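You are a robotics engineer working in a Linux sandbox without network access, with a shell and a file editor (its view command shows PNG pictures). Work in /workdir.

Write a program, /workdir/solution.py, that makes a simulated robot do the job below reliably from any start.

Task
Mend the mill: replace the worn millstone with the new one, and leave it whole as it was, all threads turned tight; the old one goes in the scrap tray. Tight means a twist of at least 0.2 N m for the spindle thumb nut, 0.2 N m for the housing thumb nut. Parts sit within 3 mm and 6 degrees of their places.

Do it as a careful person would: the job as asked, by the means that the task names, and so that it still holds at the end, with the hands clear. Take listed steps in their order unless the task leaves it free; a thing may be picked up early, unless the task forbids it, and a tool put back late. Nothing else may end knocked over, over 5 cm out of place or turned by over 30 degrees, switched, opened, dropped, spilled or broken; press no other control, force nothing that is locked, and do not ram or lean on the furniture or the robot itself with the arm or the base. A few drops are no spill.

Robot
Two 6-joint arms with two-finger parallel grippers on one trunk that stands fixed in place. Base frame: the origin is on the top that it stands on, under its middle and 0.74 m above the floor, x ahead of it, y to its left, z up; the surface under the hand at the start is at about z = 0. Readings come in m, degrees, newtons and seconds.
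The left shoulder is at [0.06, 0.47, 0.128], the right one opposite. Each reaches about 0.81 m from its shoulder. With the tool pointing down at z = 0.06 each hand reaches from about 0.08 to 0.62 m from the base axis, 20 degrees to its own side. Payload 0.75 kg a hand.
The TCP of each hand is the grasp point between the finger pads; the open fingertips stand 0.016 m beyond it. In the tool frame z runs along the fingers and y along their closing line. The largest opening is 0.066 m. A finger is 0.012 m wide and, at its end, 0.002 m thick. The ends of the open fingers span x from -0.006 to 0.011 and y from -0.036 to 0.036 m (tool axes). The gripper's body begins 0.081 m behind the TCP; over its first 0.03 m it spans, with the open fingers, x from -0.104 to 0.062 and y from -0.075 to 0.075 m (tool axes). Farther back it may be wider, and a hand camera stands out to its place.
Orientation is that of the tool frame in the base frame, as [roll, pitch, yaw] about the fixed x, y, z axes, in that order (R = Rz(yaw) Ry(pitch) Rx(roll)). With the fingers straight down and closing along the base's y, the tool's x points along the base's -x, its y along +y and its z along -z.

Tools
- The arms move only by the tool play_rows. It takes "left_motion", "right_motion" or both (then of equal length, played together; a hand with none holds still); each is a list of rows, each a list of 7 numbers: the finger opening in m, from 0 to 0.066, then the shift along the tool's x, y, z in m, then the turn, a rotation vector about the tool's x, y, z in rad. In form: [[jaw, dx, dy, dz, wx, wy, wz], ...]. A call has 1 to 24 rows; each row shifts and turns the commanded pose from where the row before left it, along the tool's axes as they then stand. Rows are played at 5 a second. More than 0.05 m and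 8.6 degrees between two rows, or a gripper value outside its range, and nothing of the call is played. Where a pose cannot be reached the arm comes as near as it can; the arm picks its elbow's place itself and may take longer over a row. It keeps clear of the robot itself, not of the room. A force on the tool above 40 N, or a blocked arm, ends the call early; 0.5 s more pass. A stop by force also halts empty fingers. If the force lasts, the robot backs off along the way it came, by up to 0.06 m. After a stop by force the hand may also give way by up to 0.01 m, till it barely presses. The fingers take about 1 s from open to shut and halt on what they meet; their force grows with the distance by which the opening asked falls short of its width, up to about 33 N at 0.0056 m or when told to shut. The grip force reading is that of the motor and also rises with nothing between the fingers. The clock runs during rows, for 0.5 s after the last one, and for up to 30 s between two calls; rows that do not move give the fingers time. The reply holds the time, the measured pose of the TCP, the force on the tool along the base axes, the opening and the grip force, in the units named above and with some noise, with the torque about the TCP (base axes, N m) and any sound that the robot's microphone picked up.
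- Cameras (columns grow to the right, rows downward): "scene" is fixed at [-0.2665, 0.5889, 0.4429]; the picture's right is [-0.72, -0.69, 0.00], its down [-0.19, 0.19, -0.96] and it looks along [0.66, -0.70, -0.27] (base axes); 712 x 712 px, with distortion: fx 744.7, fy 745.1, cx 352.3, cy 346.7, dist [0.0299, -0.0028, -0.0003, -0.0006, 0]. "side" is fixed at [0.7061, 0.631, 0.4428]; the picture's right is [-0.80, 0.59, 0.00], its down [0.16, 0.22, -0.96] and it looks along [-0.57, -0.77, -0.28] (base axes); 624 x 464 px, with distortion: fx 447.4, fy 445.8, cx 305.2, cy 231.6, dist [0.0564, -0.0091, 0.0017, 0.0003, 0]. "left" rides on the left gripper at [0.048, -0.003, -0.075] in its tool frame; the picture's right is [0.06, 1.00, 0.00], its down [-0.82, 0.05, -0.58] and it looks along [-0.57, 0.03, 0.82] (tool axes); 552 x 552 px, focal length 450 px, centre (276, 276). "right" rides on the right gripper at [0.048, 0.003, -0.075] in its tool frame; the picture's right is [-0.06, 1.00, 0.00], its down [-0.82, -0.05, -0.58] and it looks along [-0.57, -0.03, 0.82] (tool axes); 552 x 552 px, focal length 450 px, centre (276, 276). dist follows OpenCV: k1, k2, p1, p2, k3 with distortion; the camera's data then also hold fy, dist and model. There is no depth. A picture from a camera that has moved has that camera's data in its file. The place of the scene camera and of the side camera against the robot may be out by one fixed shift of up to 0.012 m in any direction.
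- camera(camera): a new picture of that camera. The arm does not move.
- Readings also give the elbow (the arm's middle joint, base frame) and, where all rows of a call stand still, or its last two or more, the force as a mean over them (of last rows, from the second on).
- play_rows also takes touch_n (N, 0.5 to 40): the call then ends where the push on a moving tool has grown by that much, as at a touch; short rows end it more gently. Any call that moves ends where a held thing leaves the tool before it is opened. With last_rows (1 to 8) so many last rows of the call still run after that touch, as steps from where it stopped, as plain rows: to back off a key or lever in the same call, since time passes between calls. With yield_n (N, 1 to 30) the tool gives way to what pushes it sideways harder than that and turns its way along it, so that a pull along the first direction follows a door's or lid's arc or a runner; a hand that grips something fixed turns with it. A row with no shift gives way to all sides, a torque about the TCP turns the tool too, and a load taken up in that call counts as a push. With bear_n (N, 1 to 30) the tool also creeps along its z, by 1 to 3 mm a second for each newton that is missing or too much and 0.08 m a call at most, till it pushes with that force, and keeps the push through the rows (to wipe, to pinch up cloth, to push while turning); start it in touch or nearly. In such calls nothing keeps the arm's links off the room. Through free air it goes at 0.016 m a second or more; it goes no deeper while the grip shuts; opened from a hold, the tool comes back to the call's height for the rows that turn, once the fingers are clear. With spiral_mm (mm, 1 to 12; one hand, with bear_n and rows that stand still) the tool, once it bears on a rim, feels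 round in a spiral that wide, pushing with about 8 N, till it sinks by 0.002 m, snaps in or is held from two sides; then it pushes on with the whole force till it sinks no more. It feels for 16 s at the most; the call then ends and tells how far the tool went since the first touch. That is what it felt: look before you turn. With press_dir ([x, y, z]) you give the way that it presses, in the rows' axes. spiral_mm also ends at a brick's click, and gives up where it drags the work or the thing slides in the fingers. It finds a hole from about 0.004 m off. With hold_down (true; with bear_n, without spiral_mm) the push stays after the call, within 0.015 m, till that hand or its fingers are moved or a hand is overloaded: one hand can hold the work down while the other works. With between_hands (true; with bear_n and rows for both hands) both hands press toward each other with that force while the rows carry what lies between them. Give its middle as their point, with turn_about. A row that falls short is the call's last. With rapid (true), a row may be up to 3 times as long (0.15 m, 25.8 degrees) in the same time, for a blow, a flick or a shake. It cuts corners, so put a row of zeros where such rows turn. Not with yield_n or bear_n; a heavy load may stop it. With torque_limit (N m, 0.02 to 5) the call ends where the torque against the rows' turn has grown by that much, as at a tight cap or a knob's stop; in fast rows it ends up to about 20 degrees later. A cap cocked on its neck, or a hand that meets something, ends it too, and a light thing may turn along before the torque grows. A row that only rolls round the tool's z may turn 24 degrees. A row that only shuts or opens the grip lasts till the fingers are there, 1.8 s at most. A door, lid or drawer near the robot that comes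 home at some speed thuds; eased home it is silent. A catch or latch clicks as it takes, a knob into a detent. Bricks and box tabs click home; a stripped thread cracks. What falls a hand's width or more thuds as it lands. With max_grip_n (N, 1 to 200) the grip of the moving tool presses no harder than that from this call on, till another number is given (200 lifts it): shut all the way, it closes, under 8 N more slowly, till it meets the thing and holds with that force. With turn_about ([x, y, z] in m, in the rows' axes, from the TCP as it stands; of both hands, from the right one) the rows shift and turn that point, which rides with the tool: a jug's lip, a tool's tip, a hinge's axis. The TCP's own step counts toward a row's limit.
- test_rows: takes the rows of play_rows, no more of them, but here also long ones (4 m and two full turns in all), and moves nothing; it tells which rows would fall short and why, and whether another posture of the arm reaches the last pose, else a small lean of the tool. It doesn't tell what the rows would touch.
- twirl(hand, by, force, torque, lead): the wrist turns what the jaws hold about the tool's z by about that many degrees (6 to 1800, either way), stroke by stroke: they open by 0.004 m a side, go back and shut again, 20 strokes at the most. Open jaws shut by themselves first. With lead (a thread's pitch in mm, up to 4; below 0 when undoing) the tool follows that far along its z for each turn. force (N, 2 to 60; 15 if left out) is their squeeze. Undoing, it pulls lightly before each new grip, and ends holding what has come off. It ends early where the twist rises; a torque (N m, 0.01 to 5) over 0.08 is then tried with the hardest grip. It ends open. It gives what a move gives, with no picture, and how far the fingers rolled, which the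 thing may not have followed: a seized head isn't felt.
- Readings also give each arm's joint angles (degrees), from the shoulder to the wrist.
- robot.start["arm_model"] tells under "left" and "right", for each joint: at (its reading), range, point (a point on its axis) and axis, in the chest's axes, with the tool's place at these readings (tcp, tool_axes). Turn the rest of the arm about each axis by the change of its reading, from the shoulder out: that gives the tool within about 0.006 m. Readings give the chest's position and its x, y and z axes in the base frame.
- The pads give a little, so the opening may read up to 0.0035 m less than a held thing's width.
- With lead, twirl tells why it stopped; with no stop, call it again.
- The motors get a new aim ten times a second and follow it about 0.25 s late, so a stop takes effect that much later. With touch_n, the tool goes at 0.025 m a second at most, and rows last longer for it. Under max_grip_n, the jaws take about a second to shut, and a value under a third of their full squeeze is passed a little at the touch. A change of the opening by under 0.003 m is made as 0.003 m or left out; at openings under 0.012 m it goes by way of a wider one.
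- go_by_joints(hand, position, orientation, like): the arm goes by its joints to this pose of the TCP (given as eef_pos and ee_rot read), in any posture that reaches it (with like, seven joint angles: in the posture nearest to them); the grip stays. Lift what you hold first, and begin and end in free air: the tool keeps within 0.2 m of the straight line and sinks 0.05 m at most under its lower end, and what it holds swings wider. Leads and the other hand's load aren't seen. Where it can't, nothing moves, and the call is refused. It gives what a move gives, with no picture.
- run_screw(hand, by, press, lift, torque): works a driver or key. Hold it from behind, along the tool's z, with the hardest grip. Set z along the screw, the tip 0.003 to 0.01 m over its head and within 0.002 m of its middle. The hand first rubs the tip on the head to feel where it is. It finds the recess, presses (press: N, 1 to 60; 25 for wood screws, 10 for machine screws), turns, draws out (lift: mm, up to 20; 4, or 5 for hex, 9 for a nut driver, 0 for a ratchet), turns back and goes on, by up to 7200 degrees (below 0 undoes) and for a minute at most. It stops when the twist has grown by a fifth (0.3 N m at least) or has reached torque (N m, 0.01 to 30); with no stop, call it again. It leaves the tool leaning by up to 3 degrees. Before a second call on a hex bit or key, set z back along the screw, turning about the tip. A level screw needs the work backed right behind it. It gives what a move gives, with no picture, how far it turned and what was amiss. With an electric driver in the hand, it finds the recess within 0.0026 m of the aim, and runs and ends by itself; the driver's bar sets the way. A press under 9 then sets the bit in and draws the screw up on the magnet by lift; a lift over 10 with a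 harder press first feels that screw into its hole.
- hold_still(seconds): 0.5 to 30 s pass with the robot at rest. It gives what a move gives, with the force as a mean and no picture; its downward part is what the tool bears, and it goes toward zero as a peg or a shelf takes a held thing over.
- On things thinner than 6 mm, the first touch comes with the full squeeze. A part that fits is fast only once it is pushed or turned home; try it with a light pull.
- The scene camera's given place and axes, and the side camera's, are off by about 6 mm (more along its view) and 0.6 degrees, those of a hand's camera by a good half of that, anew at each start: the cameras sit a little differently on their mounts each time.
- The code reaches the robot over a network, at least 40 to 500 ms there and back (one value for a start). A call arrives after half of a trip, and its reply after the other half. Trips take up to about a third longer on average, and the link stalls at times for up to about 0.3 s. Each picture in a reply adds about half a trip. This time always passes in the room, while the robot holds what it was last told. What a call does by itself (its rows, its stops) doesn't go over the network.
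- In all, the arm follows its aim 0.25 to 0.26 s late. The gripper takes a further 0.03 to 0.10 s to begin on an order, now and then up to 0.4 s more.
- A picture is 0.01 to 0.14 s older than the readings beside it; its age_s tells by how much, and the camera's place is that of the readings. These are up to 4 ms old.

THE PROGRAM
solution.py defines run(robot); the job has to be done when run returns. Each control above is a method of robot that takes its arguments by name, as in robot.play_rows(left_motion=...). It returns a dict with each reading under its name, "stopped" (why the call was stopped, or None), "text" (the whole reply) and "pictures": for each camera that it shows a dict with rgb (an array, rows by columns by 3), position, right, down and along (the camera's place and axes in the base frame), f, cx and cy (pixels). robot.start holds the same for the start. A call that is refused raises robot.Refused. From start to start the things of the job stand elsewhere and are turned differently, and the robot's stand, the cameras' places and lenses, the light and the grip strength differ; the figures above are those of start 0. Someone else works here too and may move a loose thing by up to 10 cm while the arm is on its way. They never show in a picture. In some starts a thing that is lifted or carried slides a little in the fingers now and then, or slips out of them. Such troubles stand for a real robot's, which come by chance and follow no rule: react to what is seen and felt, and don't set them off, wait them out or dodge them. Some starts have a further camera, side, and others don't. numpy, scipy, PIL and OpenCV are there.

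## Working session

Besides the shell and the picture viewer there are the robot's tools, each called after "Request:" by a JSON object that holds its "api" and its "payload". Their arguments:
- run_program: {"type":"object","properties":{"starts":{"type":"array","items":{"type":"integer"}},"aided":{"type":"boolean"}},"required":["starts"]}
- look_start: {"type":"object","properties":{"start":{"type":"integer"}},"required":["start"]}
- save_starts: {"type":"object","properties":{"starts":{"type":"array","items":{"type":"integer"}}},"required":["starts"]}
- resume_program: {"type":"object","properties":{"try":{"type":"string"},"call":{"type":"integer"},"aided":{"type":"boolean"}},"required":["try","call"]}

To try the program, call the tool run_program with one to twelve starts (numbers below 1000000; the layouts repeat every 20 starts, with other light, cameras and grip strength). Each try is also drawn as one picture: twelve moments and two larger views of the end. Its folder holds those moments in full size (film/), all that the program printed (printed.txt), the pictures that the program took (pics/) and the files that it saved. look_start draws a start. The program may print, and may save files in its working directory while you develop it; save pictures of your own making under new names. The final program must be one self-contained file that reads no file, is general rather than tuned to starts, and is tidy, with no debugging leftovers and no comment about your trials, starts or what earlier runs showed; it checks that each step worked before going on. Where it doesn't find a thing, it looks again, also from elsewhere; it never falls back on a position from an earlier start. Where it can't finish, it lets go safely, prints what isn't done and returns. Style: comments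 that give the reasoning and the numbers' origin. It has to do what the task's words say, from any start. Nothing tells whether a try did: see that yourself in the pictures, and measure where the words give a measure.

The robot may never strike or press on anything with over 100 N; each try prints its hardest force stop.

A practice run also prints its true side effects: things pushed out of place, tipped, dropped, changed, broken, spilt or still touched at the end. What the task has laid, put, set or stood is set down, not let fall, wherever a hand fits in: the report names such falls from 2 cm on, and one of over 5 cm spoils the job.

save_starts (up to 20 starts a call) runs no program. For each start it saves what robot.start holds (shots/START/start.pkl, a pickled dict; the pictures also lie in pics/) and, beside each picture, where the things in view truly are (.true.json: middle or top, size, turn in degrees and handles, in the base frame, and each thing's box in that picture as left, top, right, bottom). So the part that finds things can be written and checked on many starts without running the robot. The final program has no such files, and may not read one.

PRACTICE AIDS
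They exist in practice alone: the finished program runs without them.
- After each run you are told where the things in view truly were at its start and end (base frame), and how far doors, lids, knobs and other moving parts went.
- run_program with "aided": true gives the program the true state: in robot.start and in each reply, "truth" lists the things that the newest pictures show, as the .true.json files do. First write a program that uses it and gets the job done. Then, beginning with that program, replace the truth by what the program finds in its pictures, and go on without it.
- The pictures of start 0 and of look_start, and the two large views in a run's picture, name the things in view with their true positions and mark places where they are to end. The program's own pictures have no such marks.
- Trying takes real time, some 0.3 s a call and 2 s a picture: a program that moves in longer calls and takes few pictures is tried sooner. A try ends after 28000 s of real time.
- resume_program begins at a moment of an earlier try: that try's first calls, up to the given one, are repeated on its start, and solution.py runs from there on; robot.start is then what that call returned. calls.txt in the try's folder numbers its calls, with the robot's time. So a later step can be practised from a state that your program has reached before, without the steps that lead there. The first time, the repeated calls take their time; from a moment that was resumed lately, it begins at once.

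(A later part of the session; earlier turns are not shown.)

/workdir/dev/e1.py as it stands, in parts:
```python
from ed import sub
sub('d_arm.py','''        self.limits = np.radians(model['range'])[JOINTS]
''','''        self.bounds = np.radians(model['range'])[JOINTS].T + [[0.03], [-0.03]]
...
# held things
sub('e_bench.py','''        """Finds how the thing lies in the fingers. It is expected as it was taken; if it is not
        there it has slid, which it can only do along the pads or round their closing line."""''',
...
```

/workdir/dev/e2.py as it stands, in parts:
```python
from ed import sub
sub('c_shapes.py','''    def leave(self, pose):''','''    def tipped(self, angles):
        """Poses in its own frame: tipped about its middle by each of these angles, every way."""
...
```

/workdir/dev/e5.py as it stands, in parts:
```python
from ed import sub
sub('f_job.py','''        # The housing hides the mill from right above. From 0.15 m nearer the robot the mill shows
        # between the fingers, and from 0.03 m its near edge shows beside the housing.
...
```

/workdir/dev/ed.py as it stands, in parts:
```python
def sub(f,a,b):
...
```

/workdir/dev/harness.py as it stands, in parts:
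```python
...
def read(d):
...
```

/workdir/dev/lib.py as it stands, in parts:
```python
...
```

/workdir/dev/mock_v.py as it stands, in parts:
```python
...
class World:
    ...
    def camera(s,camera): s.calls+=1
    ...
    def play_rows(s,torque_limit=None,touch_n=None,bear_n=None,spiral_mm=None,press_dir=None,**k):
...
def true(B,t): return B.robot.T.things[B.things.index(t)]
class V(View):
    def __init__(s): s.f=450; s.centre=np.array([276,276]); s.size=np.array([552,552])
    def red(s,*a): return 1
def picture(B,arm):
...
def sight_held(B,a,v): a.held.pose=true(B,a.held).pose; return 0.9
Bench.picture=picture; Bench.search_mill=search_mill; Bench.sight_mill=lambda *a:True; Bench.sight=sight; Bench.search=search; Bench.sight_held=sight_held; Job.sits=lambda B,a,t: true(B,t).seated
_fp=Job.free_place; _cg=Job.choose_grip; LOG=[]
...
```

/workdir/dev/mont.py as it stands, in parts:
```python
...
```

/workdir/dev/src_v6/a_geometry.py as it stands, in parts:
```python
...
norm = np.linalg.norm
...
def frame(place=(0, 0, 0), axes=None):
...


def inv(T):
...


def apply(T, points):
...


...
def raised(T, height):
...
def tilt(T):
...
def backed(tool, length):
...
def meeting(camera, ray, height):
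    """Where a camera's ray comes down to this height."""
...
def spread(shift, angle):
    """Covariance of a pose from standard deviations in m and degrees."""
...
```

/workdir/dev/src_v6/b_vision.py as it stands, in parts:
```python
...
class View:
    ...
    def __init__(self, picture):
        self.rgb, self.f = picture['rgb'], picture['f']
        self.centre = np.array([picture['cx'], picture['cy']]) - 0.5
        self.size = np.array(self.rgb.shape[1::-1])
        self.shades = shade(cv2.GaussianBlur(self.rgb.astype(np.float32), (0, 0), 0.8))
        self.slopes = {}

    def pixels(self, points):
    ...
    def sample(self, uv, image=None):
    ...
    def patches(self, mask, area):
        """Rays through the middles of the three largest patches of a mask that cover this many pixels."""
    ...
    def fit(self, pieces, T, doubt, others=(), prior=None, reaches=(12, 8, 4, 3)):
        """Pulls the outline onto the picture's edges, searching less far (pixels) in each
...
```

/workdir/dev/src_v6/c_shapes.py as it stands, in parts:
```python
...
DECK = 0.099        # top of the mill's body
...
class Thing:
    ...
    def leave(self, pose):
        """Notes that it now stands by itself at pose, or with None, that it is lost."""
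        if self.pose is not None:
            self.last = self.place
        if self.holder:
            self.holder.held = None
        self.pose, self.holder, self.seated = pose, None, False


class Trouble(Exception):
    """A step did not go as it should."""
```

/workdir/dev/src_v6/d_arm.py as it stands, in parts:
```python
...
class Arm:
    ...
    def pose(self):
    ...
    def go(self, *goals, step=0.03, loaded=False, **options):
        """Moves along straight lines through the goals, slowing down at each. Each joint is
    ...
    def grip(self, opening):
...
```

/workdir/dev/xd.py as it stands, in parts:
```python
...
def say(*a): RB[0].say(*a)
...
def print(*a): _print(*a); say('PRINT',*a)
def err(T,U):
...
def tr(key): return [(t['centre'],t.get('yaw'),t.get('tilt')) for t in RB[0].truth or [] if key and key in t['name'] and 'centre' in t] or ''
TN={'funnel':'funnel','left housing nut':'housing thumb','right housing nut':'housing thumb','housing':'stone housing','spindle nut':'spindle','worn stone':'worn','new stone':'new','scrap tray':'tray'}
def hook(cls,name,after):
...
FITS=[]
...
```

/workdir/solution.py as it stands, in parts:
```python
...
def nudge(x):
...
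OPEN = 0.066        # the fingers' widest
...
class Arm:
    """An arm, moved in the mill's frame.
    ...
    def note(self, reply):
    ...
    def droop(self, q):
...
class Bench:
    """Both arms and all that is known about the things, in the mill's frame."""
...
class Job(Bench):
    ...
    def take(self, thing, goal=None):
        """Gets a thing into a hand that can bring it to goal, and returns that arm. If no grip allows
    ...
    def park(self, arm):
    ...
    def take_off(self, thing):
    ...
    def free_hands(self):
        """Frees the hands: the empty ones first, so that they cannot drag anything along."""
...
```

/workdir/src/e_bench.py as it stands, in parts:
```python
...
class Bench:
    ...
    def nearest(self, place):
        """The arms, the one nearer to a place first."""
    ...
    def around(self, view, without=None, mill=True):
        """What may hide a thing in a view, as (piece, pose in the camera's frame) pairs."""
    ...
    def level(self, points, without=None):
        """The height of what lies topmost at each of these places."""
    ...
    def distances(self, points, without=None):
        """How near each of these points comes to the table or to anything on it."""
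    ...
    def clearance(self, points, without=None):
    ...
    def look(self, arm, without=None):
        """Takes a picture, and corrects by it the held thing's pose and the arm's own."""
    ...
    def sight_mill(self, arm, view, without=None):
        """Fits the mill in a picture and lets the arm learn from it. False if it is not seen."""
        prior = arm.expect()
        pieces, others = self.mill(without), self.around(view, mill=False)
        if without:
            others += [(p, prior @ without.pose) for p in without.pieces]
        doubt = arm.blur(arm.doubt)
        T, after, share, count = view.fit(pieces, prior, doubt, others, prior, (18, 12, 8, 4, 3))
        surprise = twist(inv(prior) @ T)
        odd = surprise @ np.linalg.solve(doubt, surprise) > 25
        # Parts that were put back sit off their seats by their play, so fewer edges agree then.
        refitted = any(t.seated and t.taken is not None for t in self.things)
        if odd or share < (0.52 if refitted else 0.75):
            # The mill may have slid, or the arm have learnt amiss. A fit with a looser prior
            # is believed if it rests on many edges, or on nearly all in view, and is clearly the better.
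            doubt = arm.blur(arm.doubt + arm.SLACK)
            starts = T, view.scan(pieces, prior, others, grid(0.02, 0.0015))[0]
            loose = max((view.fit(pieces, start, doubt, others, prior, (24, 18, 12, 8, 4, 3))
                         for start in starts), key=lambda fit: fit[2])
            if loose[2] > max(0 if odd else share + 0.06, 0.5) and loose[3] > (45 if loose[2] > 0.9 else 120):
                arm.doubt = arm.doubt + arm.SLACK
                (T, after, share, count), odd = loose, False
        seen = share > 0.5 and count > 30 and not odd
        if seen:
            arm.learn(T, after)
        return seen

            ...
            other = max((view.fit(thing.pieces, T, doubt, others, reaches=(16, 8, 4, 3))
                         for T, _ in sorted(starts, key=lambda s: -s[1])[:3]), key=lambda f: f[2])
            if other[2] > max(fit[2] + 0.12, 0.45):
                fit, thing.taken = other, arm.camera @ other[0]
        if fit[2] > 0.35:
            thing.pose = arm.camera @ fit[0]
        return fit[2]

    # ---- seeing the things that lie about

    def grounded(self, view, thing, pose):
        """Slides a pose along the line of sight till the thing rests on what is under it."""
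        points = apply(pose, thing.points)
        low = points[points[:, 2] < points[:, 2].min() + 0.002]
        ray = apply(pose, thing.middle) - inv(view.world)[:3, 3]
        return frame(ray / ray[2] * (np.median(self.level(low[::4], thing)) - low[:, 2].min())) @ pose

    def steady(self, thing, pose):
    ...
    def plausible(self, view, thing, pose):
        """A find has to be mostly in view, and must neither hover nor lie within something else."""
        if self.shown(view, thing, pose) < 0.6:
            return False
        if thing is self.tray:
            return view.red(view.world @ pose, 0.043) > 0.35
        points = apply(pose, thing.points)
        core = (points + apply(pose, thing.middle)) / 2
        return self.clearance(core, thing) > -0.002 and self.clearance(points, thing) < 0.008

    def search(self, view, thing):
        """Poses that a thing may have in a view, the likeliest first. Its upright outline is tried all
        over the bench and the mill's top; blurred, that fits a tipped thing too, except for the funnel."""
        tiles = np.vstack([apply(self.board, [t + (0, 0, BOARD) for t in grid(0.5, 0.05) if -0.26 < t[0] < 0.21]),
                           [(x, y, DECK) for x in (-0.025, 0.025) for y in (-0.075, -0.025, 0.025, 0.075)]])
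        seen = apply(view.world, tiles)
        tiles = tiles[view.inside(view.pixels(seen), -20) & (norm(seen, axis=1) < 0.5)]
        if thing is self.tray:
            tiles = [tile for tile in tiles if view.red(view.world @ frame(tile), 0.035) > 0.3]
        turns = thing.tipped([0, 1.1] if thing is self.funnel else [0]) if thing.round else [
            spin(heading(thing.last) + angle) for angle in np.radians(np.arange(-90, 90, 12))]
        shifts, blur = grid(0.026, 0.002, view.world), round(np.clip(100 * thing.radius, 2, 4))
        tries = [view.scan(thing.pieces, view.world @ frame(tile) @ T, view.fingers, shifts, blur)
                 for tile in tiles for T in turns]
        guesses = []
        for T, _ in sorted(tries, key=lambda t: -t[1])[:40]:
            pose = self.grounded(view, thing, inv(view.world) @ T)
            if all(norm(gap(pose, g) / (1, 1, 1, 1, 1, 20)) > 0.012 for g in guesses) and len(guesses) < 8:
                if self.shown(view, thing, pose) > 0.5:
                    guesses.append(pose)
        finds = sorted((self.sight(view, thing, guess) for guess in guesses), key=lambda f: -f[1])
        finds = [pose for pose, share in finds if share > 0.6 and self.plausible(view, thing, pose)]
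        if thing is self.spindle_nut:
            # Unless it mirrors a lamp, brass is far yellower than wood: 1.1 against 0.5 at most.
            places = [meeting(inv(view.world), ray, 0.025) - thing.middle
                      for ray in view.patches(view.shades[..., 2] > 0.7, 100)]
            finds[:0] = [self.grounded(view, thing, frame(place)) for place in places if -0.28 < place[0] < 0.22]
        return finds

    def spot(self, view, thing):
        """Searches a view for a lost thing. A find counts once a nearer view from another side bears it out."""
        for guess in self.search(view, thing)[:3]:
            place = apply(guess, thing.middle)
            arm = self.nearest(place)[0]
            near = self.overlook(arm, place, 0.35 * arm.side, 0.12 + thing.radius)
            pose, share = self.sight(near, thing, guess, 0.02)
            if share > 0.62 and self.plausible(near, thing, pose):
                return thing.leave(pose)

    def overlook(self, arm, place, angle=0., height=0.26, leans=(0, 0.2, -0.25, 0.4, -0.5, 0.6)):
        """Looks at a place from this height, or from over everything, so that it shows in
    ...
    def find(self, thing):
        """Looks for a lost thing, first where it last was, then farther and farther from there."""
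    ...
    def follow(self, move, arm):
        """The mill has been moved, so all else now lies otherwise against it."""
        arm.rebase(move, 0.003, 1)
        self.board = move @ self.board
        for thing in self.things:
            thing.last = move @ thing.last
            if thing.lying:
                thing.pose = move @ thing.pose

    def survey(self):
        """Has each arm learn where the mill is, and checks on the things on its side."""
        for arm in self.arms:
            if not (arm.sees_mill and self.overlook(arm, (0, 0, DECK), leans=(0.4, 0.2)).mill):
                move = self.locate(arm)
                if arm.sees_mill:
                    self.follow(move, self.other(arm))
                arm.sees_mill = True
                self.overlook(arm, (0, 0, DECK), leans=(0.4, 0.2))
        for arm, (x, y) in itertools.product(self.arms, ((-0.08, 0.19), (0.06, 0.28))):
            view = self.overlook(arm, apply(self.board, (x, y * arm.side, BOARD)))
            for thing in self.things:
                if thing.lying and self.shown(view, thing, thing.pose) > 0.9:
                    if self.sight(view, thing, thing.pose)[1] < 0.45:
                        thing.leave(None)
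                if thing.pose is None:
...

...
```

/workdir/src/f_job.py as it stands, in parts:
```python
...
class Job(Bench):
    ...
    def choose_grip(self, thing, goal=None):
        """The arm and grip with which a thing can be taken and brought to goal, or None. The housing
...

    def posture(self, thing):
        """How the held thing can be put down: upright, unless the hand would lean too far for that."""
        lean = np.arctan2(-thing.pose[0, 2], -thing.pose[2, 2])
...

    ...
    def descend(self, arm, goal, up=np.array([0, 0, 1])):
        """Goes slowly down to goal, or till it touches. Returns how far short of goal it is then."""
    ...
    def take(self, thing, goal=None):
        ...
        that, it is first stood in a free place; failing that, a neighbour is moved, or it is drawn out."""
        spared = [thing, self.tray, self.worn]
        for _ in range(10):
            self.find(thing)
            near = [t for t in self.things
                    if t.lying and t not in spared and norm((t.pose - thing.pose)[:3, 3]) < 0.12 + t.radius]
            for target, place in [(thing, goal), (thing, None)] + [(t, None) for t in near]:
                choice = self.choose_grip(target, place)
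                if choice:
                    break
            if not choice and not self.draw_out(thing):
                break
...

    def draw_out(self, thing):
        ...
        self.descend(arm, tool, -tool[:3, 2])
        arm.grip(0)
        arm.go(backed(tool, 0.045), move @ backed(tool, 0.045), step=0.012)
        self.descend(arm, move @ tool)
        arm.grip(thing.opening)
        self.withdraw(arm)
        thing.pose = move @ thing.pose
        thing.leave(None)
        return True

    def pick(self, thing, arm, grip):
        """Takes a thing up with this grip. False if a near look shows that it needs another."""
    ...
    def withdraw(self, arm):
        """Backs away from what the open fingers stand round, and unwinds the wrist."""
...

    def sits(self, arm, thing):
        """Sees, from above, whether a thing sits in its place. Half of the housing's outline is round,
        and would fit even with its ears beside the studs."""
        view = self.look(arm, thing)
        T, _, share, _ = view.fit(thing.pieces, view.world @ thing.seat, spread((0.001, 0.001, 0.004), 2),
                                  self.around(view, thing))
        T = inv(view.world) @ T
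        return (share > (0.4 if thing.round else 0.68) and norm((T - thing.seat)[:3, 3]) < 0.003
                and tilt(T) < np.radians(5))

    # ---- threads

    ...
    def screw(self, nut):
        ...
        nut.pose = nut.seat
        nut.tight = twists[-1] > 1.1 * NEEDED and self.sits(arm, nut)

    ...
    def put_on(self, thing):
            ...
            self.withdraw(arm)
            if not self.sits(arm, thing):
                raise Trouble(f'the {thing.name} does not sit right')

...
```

View /workdir/dev/m.png

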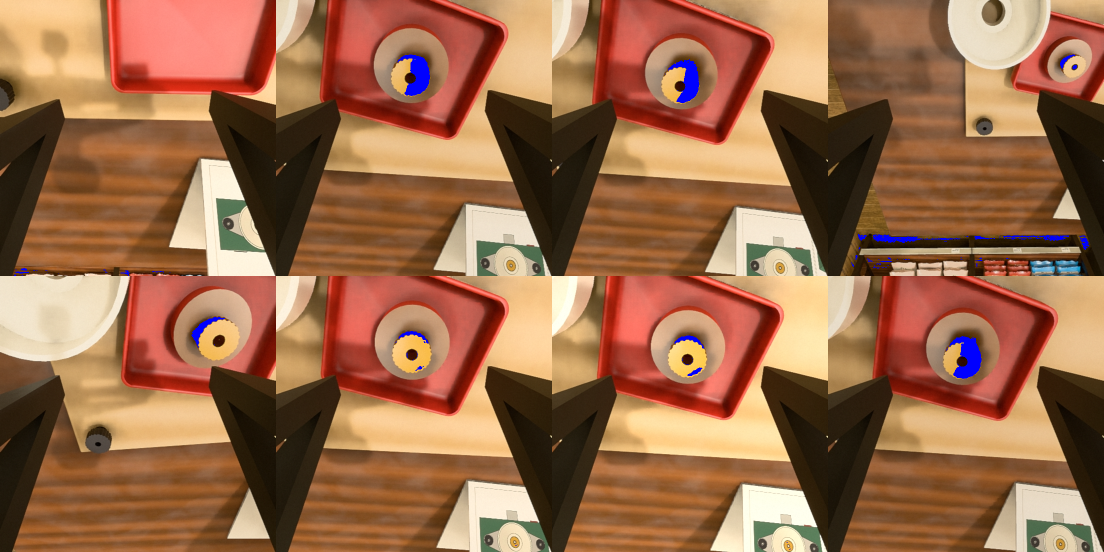

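```bash
cd /workdir/dev; export OMP_NUM_THREADS=1; cp -r ../src src_v7; python3 - <<'E'
from ed import sub
# colour of brass
sub('b_vision.py',"""        self.slopes = {}
""","""        # Wherever it does not mirror a lamp, brass is far yellower than wood: 1.1 against 0.5 at most.
        self.brassy = (self.shades[..., 2] > 0.7).astype(np.float32)
        self.slopes = {}
""")
sub('e_bench.py',"""    def grounded(self, view, thing, pose):
        \"\"\"Slides a pose along the line of sight till the thing rests on what is under it.\"\"\"
        points = apply(pose, thing.points)
        low = points[points[:, 2] < points[:, 2].min() + 0.002]
        ray = apply(pose, thing.middle) - inv(view.world)[:3, 3]
        return frame(ray / ray[2] * (np.median(self.level(low[::4], thing)) - low[:, 2].min())) @ pose
""","""    def grounded(self, view, thing, pose, rise=0.):
        \"\"\"Slides a pose along the line of sight, from this much higher up, till the thing rests on something.\"\"\"
        points = apply(pose, thing.points)
        low = points[points[:, 2] < points[:, 2].min() + 0.002]
        ray = apply(pose, thing.middle) - inv(view.world)[:3, 3]
        for height in np.arange(rise, -0.001, -0.005):
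            ground = np.median(self.level(low[::4] + ray / ray[2] * height, thing)) - low[:, 2].min()
            if abs(ground - height) < 0.004:
                break
        return frame(ray / ray[2] * ground) @ pose
""")
sub('e_bench.py',"""        \"\"\"A find has to be mostly in view, and must neither hover nor lie within something else.\"\"\"
""","""        \"\"\"A find has to be mostly in view and of its colour, and must neither hover nor lie within something.\"\"\"
""")
sub('e_bench.py',"""        return self.clearance(core, thing) > -0.002 and self.clearance(points, thing) < 0.008
""","""        uv = view.pixels(apply(view.world, 0.7 * points + 0.3 * core))
        if thing is self.spindle_nut and view.sample(uv[None], view.brassy).mean() < 0.03:
            return False
        return (self.distances(core, thing) < -0.002).mean() < 0.3 and self.clearance(points, thing) < 0.008
""")
sub('e_bench.py',"""                           [(x, y, DECK) for x in (-0.025, 0.025) for y in (-0.075, -0.025, 0.025, 0.075)]])
""","""                           [(x, y, DECK) for x in (-0.025, 0.025) for y in (-0.075, -0.025, 0.025, 0.075)]])
        if thing.fallen:
            tiles = np.vstack([tiles, apply(thing.seat, (0, 0, thing.entry))])
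""")
sub('e_bench.py',"""            pose = self.grounded(view, thing, inv(view.world) @ T)
""","""            pose = self.grounded(view, thing, inv(view.world) @ T, 0.04)
""")
sub('e_bench.py',"""            # Unless it mirrors a lamp, brass is far yellower than wood: 1.1 against 0.5 at most.
            places = [meeting(inv(view.world), ray, 0.025) - thing.middle
                      for ray in view.patches(view.shades[..., 2] > 0.7, 100)]
            finds[:0] = [self.grounded(view, thing, frame(place)) for place in places if -0.28 < place[0] < 0.22]
        return finds
""","""            places = [meeting(inv(view.world), ray, 0.025) - thing.middle for ray in view.patches(view.brassy, 100)]
            poses = [self.grounded(view, thing, frame(place), 0.15) for place in places if norm(place) < 1]
            finds[:0] = [pose for pose in poses if -0.28 < pose[0, 3] < 0.22]
        return finds

    def peer(self, thing, pose):
        \"\"\"A near view of where a thing may be.\"\"\"
        place = apply(pose, thing.middle)
        arm = self.nearest(place)[0]
        return self.overlook(arm, place, 0.35 * arm.side, min(pose[2, 3] + 0.106 + thing.radius, 0.28))
""")
sub('e_bench.py',"""            place = apply(guess, thing.middle)
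            arm = self.nearest(place)[0]
            near = self.overlook(arm, place, 0.35 * arm.side, 0.12 + thing.radius)
""","""            near = self.peer(thing, guess)
""")
sub('e_bench.py',"""            thing.leave(None)
            raise Trouble(f'the {thing.name} is not in the fingers')
""","""            raise thing.slipped()
""")
sub('d_arm.py',"""            thing.leave(None)
            thing.fallen = True
            raise Trouble(f'the {thing.name} slipped out of the fingers')
""","""            raise thing.slipped()
""")
sub('c_shapes.py',"""        self.pose, self.holder, self.seated = pose, None, False

""","""        self.pose, self.holder, self.seated = pose, None, False

    def slipped(self):
        self.leave(None)
        self.fallen = True
        return Trouble(f'the {self.name} slipped out of the fingers')

""")
sub('e_bench.py',"""        if without:
            others += [(p, prior @ without.pose) for p in without.pieces]
""","""        # What may or may not sit in its place counts only as hiding what is behind it.
        others += [(p, prior @ t.seat) for t in self.things
                   if t is without or (t.fallen and t.pose is None) for p in t.pieces]
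""")
sub('e_bench.py',"""    # ---- seeing the things that lie about
""","""    def sits(self, view, thing, seat, least=0.4):
        \"\"\"True if a view shows at least this share of a thing's outline at its seat. Half of the
        housing's outline is round, and would fit even with its ears beside the studs.\"\"\"
        T, _, share, _ = view.fit(thing.pieces, view.world @ seat, spread((0.001, 0.001, 0.004), 2),
                                  self.around(view, thing))
        T = inv(view.world) @ T
        return share > (least if thing.round else 0.68) and norm((T - seat)[:3, 3]) < 0.003 and tilt(T) < np.radians(5)

    # ---- seeing the things that lie about
""")
sub('f_job.py',"""    def sits(self, arm, thing):
        \"\"\"Sees, from above, whether a thing sits in its place. Half of the housing's outline is round,
        and would fit even with its ears beside the studs.\"\"\"
        view = self.look(arm, thing)
        T, _, share, _ = view.fit(thing.pieces, view.world @ thing.seat, spread((0.001, 0.001, 0.004), 2),
                                  self.around(view, thing))
        T = inv(view.world) @ T
        return (share > (0.4 if thing.round else 0.68) and norm((T - thing.seat)[:3, 3]) < 0.003
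                and tilt(T) < np.radians(5))

""","")
sub('f_job.py',"and self.sits(arm, nut)","and self.sits(self.look(arm, nut), nut, nut.seat)")
sub('f_job.py',"if not self.sits(arm, thing):","if not self.sits(self.look(arm, thing), thing, thing.seat):")
sub('e_bench.py',"""        for arm, (x, y) in itertools.product(self.arms, ((-0.08, 0.19), (0.06, 0.28))):
""","""        for thing in self.things:
            if thing.fallen and thing.pose is None:     # it may have dropped straight onto its stud or rim
                seat = raised(thing.seat, thing.rest)
                if self.sits(self.peer(thing, seat), thing, seat, 0.6):
                    thing.pose, thing.seated = seat, True
        for arm, (x, y) in itertools.product(self.arms, ((-0.08, 0.19), (0.06, 0.28))):
""")
sub('f_job.py',"""        spared = [thing, self.tray, self.worn]
        for _ in range(10):
            self.find(thing)
            near = [t for t in self.things
                    if t.lying and t not in spared and norm((t.pose - thing.pose)[:3, 3]) < 0.12 + t.radius]
            for target, place in [(thing, goal), (thing, None)] + [(t, None) for t in near]:
                choice = self.choose_grip(target, place)
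                if choice:
                    break
""","""        spared = [thing, self.tray, self.worn]
        for _ in range(10):
            self.find(thing)
            others = ((t, None) for t in self.things if t not in spared and self.hinders(t, thing))
            for target, place in itertools.chain([(thing, goal), (thing, None)], others):
                choice = self.choose_grip(target, place)
                if choice:
                    break
""")
sub('f_job.py',"""    def posture(self, thing):
""","""    def hinders(self, neighbour, thing):
        \"\"\"True if a thing could be gripped but for its loose neighbour.\"\"\"
        if not neighbour.lying or norm((neighbour.pose - thing.pose)[:3, 3]) > 0.12 + neighbour.radius:
            return False
        pose, neighbour.pose = neighbour.pose, None
        choice = self.choose_grip(thing)
        neighbour.pose = pose
        return choice is not None

    def posture(self, thing):
""")
sub('f_job.py',"""        arm.grip(0)
        arm.go(backed(tool, 0.045), move @ backed(tool, 0.045), step=0.012)
        self.descend(arm, move @ tool)
        arm.grip(thing.opening)
        self.withdraw(arm)
        thing.pose = move @ thing.pose
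        thing.leave(None)
""","""        if 0.012 < arm.grip(0) < 0.028:     # a nut is 15 to 26 mm across; anything else must stay where it is
            arm.go(backed(tool, 0.045), move @ backed(tool, 0.045), step=0.012)
            self.descend(arm, move @ tool)
            thing.pose = move @ thing.pose
        arm.grip(thing.opening)
        self.withdraw(arm)
        thing.leave(None)
""")
E
cat xd.py; cat harness.py | head -80
```

```text
import sys,traceback
sys.path.insert(0,'/workdir/dev')
import harness
RB=[None]; STEP=[0]; RESUME=None
def say(*a): RB[0].say(*a)
_print=print
def print(*a): _print(*a); say('PRINT',*a)
def err(T,U):
    d=gap(T,U); return np.r_[d[:3]*1e3,np.degrees(d[3:])]
def tr(key): return [(t['centre'],t.get('yaw'),t.get('tilt')) for t in RB[0].truth or [] if key and key in t['name'] and 'centre' in t] or ''
TN={'funnel':'funnel','left housing nut':'housing thumb','right housing nut':'housing thumb','housing':'stone housing','spindle nut':'spindle','worn stone':'worn','new stone':'new','scrap tray':'tray'}
def hook(cls,name,after):
    f=getattr(cls,name)
    def g(self,*a,**k):
        before=self.pose if cls is Arm else None
        r=f(self,*a,**k); after(self,before,r,*a,**k); return r
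    setattr(cls,name,g)
def _go(a,before,r,*G,**k):
    extra=''
    if a.held is not None and a.held.seat is not None:
        d=err(a.pose@a.held.pose,a.held.seat)
        if np.abs(d[:2]).max()<12: extra=f'vs seat {np.round(d[:3],1)}'
    say('go',a.hand[0],np.round(G[-1][:3,3]*1e3),'err',np.round(err(a.pose,G[-1]),1),'F',a.reply[a.hand+'_contact_force'],a.opening,'T' if k.get('touch_n') else 'L' if k.get('loaded') else '',extra,r[:60])
def _roll(a,before,r,to,*_,**k):
    p=a.pose; say('roll',a.hand[0],to,'->',round(a.rolled,1),np.round(p[:3,3]*1e3,1),'F',a.reply[a.hand+'_contact_force'],'M',a.reply[a.hand+'_moment'][2],a.opening,a.reply[a.hand+'_finger_force'],r[:60])
def _grip(a,before,r,o): say('grip',a.hand[0],o,r,a.reply[a.hand+'_finger_force'],np.round(err(a.pose,before),1))
hook(Arm,'go',_go); hook(Arm,'roll',_roll); hook(Arm,'grip',_grip); hook(Arm,'torque',lambda a,b,r: say('torque',round(r,3)))
FITS=[]
_fit=View.fit
def fit(v,*a,**k):
    r=_fit(v,*a,**k); FITS.append(r); return r
View.fit=fit
hook(Bench,'sight_held',lambda B,_,r,*a: setattr(B,'_held',r))
_look=Bench.look
def look(B,a,*args,**k):
    p=a.pose; g=a.held.pose if a.held else None; t=a.held; FITS.clear()
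    try: v=_look(B,a,*args,**k)
    finally: B.step=STEP[0]; RB[0].state('bench',B)
    say('look',a.hand[0],v.mill,round(FITS[-1][2],2),FITS[-1][3],np.round(err(a.pose,p),1),*((t.name,round(B._held,2),np.round(err(t.pose,g),1),'at',np.round(t.place[:3,3]*1e3,1),'tilt',np.round(np.degrees(t.place[:2,2]),1),tr(TN[t.name])) if t and t.pose is not None else ()))
    return v
Bench.look=look
QUIET=[0]
def _sight(B,_,r,view,thing,*a,**k):
    if not QUIET[0]: say('sight',thing.name,np.round(r[0][:3,3]*1e3,1),round(np.degrees(heading(r[0])),1),'tilt',round(np.degrees(tilt(r[0]))),'share',round(r[1],2),tr(TN[thing.name]))
hook(Bench,'sight',_sight)
_search=Bench.search
def search(B,view,t):
    QUIET[0]=1; F=_search(B,view,t); QUIET[0]=0
    say('search',t.name,*[np.round(np.r_[P[:3,3]*1e3,np.degrees(heading(P)),np.degrees(tilt(P))]) for P in F[:4]],tr(TN[t.name])); return F
Bench.search=search
hook(Bench,'search_mill',lambda B,_,r,a,v: (say('search_mill',r is not None,round(a.camera_share,2),np.round(inv(a.stand)[:3,3]*1e3,1),np.round([f[2] for f in FITS[-6:]],2)),RB[0].state('bench',B)))
hook(Job,'sits',lambda B,_,r,a,t: say('sits',t.name,r,round(FITS[-1][2],2),np.round(err(a.pose@a.camera@FITS[-1][0],t.seat),1),tr(TN[t.name])))
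hook(Job,'tighten',lambda B,_,r,a,t: say('TIGHTEN',t.name,round(r,3)))
hook(Job,'choose_grip',lambda B,_,r,t,g=None: say('choose',t.name,g is not None,r and (r[0].hand,round(np.degrees(wrap(facing(t.pose@r[1])-r[0].bearing(t.pose[:3,3])))),round(180-np.degrees(tilt(t.pose@r[1]))),round(180-np.degrees(tilt(r[1]))))))
_attempt=Job.attempt
def attempt(B,step,*things):
    names=[s[1:] for s in Job_steps(B)]; STEP[0]=names.index((step,*things)) if (step,*things) in names else 99
    say('STEP',STEP[0],step.__name__,[t.name for t in things]); return _attempt(B,step,*things)
Job.attempt=attempt; Job_steps=Job.steps
def glob_one(run):
    import glob; return glob.glob('/workdir/runs/'+run+'*')[0]
def restore(run,n,R):
    O=harness.load(run,n,R); B=Job.__new__(Job)
    class Fake: start=harness.read(glob_one('005_start0'))[0][2]
    Job.__init__(B,Fake); B.robot=R
    for k,v in O.__dict__.items():
        if isinstance(v,(np.ndarray,float,int,set)): setattr(B,k,v)
    m={id(o):t for o,t in zip(O.things,B.things)}
    for a,o in zip(B.arms,O.arms):
        a.__dict__.update(o.__dict__); a.held=m.get(id(o.held))
    for o in O.things:
        t=m[id(o)]; t.pose,t.seated=o.pose,o.seated; t.holder=B.arms[O.arms.index(o.holder)] if o.holder else None
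        for k in('taken','tight','last','fallen'):
            if hasattr(o,k): setattr(t,k,getattr(o,k))
    return B
_run=run
def run(robot):
    R=RB[0]=harness.Rob(robot,globals())
    try:
        if RESUME:
            B=restore(*RESUME[:2],R); Job.steps=lambda s: Job_steps(s)[B.step:B.step+RESUME[2]]; Job.__init__=lambda s,r: s.__dict__.update(B.__dict__)
        _run(R)
    except Exception: traceback.print_exc(); say(traceback.format_exc())
"""Development only: logs calls, saves and restores the program's state."""
import pickle,io,time,numpy as np,os
G={}
def _mk(name): return object.__new__(G[name])
class P(pickle.Pickler):
    def persistent_id(s,o): return 'robot' if isinstance(o,Rob) else None
    def reducer_override(s,o):
        n=type(o).__name__
        if n in G and G[n] is type(o) and not isinstance(o,(type,Exception)) and n in('Arm','Chain','Thing','Piece','Bench','Job'):
            return _mk,(n,),dict(o.__dict__)
        return NotImplemented
class U(pickle.Unpickler):
    def persistent_load(s,p): return s.robot
def dumps(o):
    b=io.BytesIO(); P(b).dump(o); return b.getvalue()
def loads(b,robot=None):
    u=U(io.BytesIO(b)); u.robot=robot; return u.load()
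class Rob:
    def __init__(s,robot,g,n=0):
        G.update(g); s.r=robot; s.start=robot.start; s.Refused=robot.Refused; s.n=n; s.f=open('log.pkl','wb'); s.t=open('log.txt','w'); s.truth=robot.start.get('truth'); s.time=robot.start.get('time_s',0); s.t0=time.time()
        s.put('start',{k:v for k,v in robot.start.items()})
    def put(s,tag,o): pickle.dump((s.n,tag,o),s.f); s.f.flush()
    def say(s,*a):
        with np.printoptions(linewidth=220,suppress=True,precision=2): print(f'[{s.n} {s.time:.0f}s r{time.time()-s.t0:.0f}]',*a,file=s.t,flush=True)
    def __getattr__(s,name):
        f=getattr(s.r,name)
        def call(**kw):
            s.n+=1
            r=f(**kw)
            s.time=r.get('time_s',s.time); s.truth=r.get('truth',s.truth)
            s.put(name,(kw,r))
            if name not in('play_rows','camera') or r.get('stopped') or any(w in r.get('text','').lower() for w in('sound','hear','thud','crack','click')):
                skip=('left_','right_','chest','time_s','left j','right j','truth')
                s.say(name,{k:v for k,v in kw.items() if 'motion' not in k},'|',' / '.join(l for l in r['text'].split('\n') if not l.startswith(skip))[:700])
            return r
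        return call
    def snap(s,tag,o):
        open(f'snap_{s.n:04d}_{tag}.pkl','wb').write(dumps(o)); s.say('SNAP',tag)
    def state(s,tag,o): s.put(tag,dumps(o))
def read(d):
    out=[]
    with open(os.path.join(d,'log.pkl'),'rb') as f:
        while True:
            try: out.append(pickle.load(f))
            except EOFError: return out
def load(run,n,R):
    import glob
    d=glob.glob('/workdir/runs/'+run+'*')[0]
    st=[o for k,tag,o in read(d) if tag=='bench' and k==n]
    B=loads(st[-1] if st else open(glob.glob(d+f'/snap_{n:04d}_*')[0],'rb').read(),R)
    R.n=n
    return B
```

```bash
cd /workdir/dev; export OMP_NUM_THREADS=1; python3 - <<'E'
s=open('xd.py').read()
s=s.replace("""hook(Job,'sits',lambda B,_,r,a,t: say('sits',t.name,r,round(FITS[-1][2],2),np.round(err(a.pose@a.camera@FITS[-1][0],t.seat),1),tr(TN[t.name])))""",
"""hook(Bench,'sits',lambda B,_,r,v,t,seat,*a: say('sits',t.name,a,r,round(FITS[-1][2],2),np.round(err(inv(v.world)@FITS[-1][0],seat),1),tr(TN[t.name])))""")
open('xd.py','w').write(s)
for f in ('mock.py','mock_v.py'):
    s=open(f).read()
    s=s.replace("Job.sits=lambda B,a,t: true(B,t).seated","Bench.sits=lambda B,v,t,*a: true(B,t).seated")
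    open(f,'w').write(s)
E
cat > x8.py <<'E'
# practice faults: each part is let fall once, on its way off the mill; only the taking apart is run
RNG=np.random.default_rng()
VICTIMS={'funnel','left housing nut','right housing nut','housing','spindle nut','worn stone'}
VICTIMS-={RNG.choice(['left housing nut','right housing nut'])}
_travel=Bench.travel; _play=Arm.play; ARMED=[None]
def travel(B,arm,goal,alone=True):
    t=arm.held
    if t is not None and t.name in VICTIMS: VICTIMS.discard(t.name); ARMED[0]=(arm,arm.pose[:3,3],max(0,RNG.uniform(-0.015,0.085)))
    return _travel(B,arm,goal,alone)
Bench.travel=travel
def play(a,rows,**o):
    if ARMED[0] and ARMED[0][0] is a and a.held:
        _,p0,d=ARMED[0]; T=a.pose
        for k,r in enumerate(rows):
            if norm((T[:3,3]-p0)[:2])>=d:
                ARMED[0]=None; t=a.held
                jaws=[0.]*k+[min(OPEN,t.width+0.01)]*3; motion=[[j]+[float(x) for x in r] for j,r in zip(jaws,rows)]
                for i in range(0,len(motion),24): a.note(a.robot.play_rows(**{a.hand+'_motion':motion[i:i+24]}))
                a.drag,a.aim=np.zeros(6),a.q-a.droop(a.q); a.jaw=jaws[-1]
                say('DROP',t.name,round(d*1e3),np.round((T@t.pose)[:3,3]*1e3)); e=t.slipped(); _play(a,[np.zeros(6)]*5); raise e
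            T=T@nudge(np.array(r))
    return _play(a,rows,**o)
Arm.play=play
def upright_again(B,t):
    B.take_off(t)
    for _ in range(4):
        if tilt(t.pose)<0.1: return
        say('TIPPED',t.name); B.park(B.take(t))
_steps=Job_steps
def Job_steps(B): return [(s[0],B.upright_again if s[1]==B.take_off else s[1],*s[2:]) for s in _steps(B)[:7]]
Job.upright_again=upright_again; Job.steps=Job_steps
class GiveUp(Exception): pass
_spot=Bench.spot; SPOTS=[0]
def spot(B,v,t):
    SPOTS[0]+=1
    if SPOTS[0]>22: raise GiveUp()
    return _spot(B,v,t)
Bench.spot=spot
_survey=Bench.survey; SURVEYS=[0]
def survey(B):
    SURVEYS[0]+=1
    if SURVEYS[0]>4: raise GiveUp()
    return _survey(B)
Bench.survey=survey
_att=Job.attempt
def attempt(B,step,*things):
    SPOTS[0]=SURVEYS[0]=0
    try: return _att(B,step,*things)
    except GiveUp:
        print('GAVE UP',[t.name for t in things]); B.free_hands()
        if not things: return False
        t=things[0]; B.overlook(B.arms[0],(0,0,DECK)); c=[x[0] for x in tr(TN[t.name]) or [] if x[0][2]>0.095]
        if len(c)>sum(n.seated for n in B.nuts)*(t in B.nuts): return False
        if t.pose is None: t.leave(frame((0.5,0.9,0))); t.fallen=False
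        return True
Job.attempt=attempt
hook(Job,'draw_out',lambda B,_,r,t: say('DRAW',t.name,r,np.round(t.last[:3,3]*1e3)))
E
timeout 570 python3 mock.py 0 4 9 21 23 26 29 33 41 45 63 66 2>&1 | cut -c1-140 | tail -25; cd ..; python3 dev/build.py dev/xd.py dev/x8.py 2>&1 | tail -1 || true; cat dev/build.py; tail -3 solution.py
```

```text
0 ok 411 
4 ok 409 
9 ok 410 
21 ok 460 <slip left housing nut [-0.01  0.14] 0.0> <slip right housing nut [ 0.17 -0.4 ] 0.0> <slip housing [0.06 0.21] 0.0>
Traceback (most recent call last):
AttributeError: 'V' object has no attribute 'brassy'
23 251 489 15 ['funnel', 'left housing nut', 'right housing nut', 'housing', 'spindle nut', 'worn stone', 'scrap tray'] [0.0, 0.0, 0.0] [fun
Traceback (most recent call last):
AttributeError: 'V' object has no attribute 'brassy'
26 237 472 14 ['funnel', 'left housing nut', 'right housing nut', 'housing', 'spindle nut', 'worn stone', 'scrap tray'] [0.0, 0.0, 0.0] funn
29 ok 465 <slip funnel [0.07 0.21] 0.0> <slip housing [-0.13  0.33] 0.0>
33 ok 516 <slip funnel [-0.02 -0.43] 0.0> <slip housing [-0.06 -0.22] 0.0> <slip new stone [-0.06  0.18] 0.0>
41 ok 459 <slip left housing nut [0.07 0.23] 1.0>
45 ok 507 <slip right housing nut [-0.04 -0.17] 3.1> <slip right housing nut [ 0.15 -0.34] 3.1> <slip right housing nut [ 0.14 -0.26] 0.0>
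Traceback (most recent call last):
AttributeError: 'V' object has no attribute 'brassy'
63 225 450 14 ['funnel', 'left housing nut', 'right housing nut', 'housing', 'spindle nut', 'worn stone', 'scrap tray'] [0.0, 0.0, 0.0] [fun
Trouble: no hand can get at the left housing nut.
66 1569 3089 138 ['funnel', 'left housing nut', 'worn stone', 'scrap tray'] [0.0, 6.02, 6.02] funnel@0.10,0.38 left hous@-0.03,0.39 <slip le
import glob,sys
def text(): return ''.join(open(f).read() for f in sorted(glob.glob('/workdir/src/*.py')))
if __name__=='__main__':
    t=text()
    for f in sys.argv[1:]: t+='\n\n'+open(f).read()
    open('/workdir/solution.py','w').write(t.rstrip()+'\n')
    compile(t,'solution.py','exec')
        return True
Job.attempt=attempt
hook(Job,'draw_out',lambda B,_,r,t: say('DRAW',t.name,r,np.round(t.last[:3,3]*1e3)))
```

```bash
cd /workdir/dev; export OMP_NUM_THREADS=1; for f in mock.py mock_v.py; do sed -i 's/    def red(s,\*a): return 1/    def red(s,*a): return 1\n    brassy=None\n    def sample(s,*a): return np.ones(3)/' $f; done; (python3 mock_v.py 66 | cut -c1-1300) & (sed "s#/workdir/src/#/workdir/dev/src_v7/#" build.py > /tmp/build.py; sed "s#sys.path.insert(0,'/workdir/dev')#sys.path.insert(0,'/workdir/dev'); sys.path.insert(0,'/tmp')#" lib.py > /tmp/lib.py; sed "s/Bench.sits=lambda B,v,t,\*a/Job.sits=lambda B,v,t,*a/" mock.py > /tmp/mock7.py; cd /tmp; python3 mock7.py 66 0 | cut -c1-600); wait
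```

```text
Trouble: no hand can get at the left housing nut.
66 1341 2560 111 ['funnel', 'left housing nut', 'worn stone', 'scrap tray'] [0.0, 6.02, 6.02] funnel@0.10,0.38 left hous@-0.03,0.39 <slip left housing nut [-0.06  0.43] 1.6> right hou@0.13,-0.39 <slip right housing nut [ 0.18 -0.41] 1.0> housing@0.03,0.19/-90 spindle n@-0.02,0.39 [worn stone r 0 17] <moved new stone [-0.09  0.07]> [new stone l 50 9] <moved housing [-0.01  0.21]> <slip housing [-0.21  0.05] 0.2> [housing none True] [housing l 90 11] housing@-0.00,0.19/-90 [right housing nut none True] [right housing nut r -29 42] right hou@0.13,-0.39 [left housing nut none True] [left housing n
0 ok 405 
Trouble: the left housing nut slipped out of the fingers.
Trouble: the right housing nut slipped out of the fingers.
Trouble: the new stone is not where it was.
Trouble: the housing is not where it was.
Trouble: the housing slipped out of the fingers.
Trouble: no hand can get at the left housing nut.
Not done: put on the left housing nut; put on the funnel
66 1569 3089 158 ['funnel', 'left housing nut', 'worn stone', 'scrap tray'] [0.0, 6.02, 6.02] funnel@0.10,0.38 left hous@-0.03,0.39 <slip left housing nut [-0.06  0.43] 1.6> right hou@0.13,-0.39 <slip right housing nut [ 0.18 -0.41] 1.0> housing@0.03,0.19/-90 spindle n@-0.02,0.39 [worn stone r 0 17] <moved new stone [-0.09  0.07]> [new stone l 50 9] <moved housing [-0.01  0.21]> <slip housing [-0.21  0.05] 0.2> [housing none True] [housing l 90 11] housing@-0.00,0.19/-90 [right housing nut none True] [right housing nut r -29 42] right hou@0.13,-0.39 [left housing nut none True] [left housing nut none False] [left housing nut none False] [left housing nut none True] [left housing nut none False] [left housing nut none False] [left housing nut none True] [left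 housing nut none False] [left housing nut none False] [left housing nut none True] [left housing nut none False] [left housing nut none False] [left housing nut none True] [left housing nut none False] [left housing nut none False] [left housing nut none True] [left housing nut none False] [left housing nut none False] [left housing nut none True] [left housing nut none False] [left housing nut none False] [left housing nut none True] [left housing nut none False] [left housing nut none False] [left housing nut none True] [le
```

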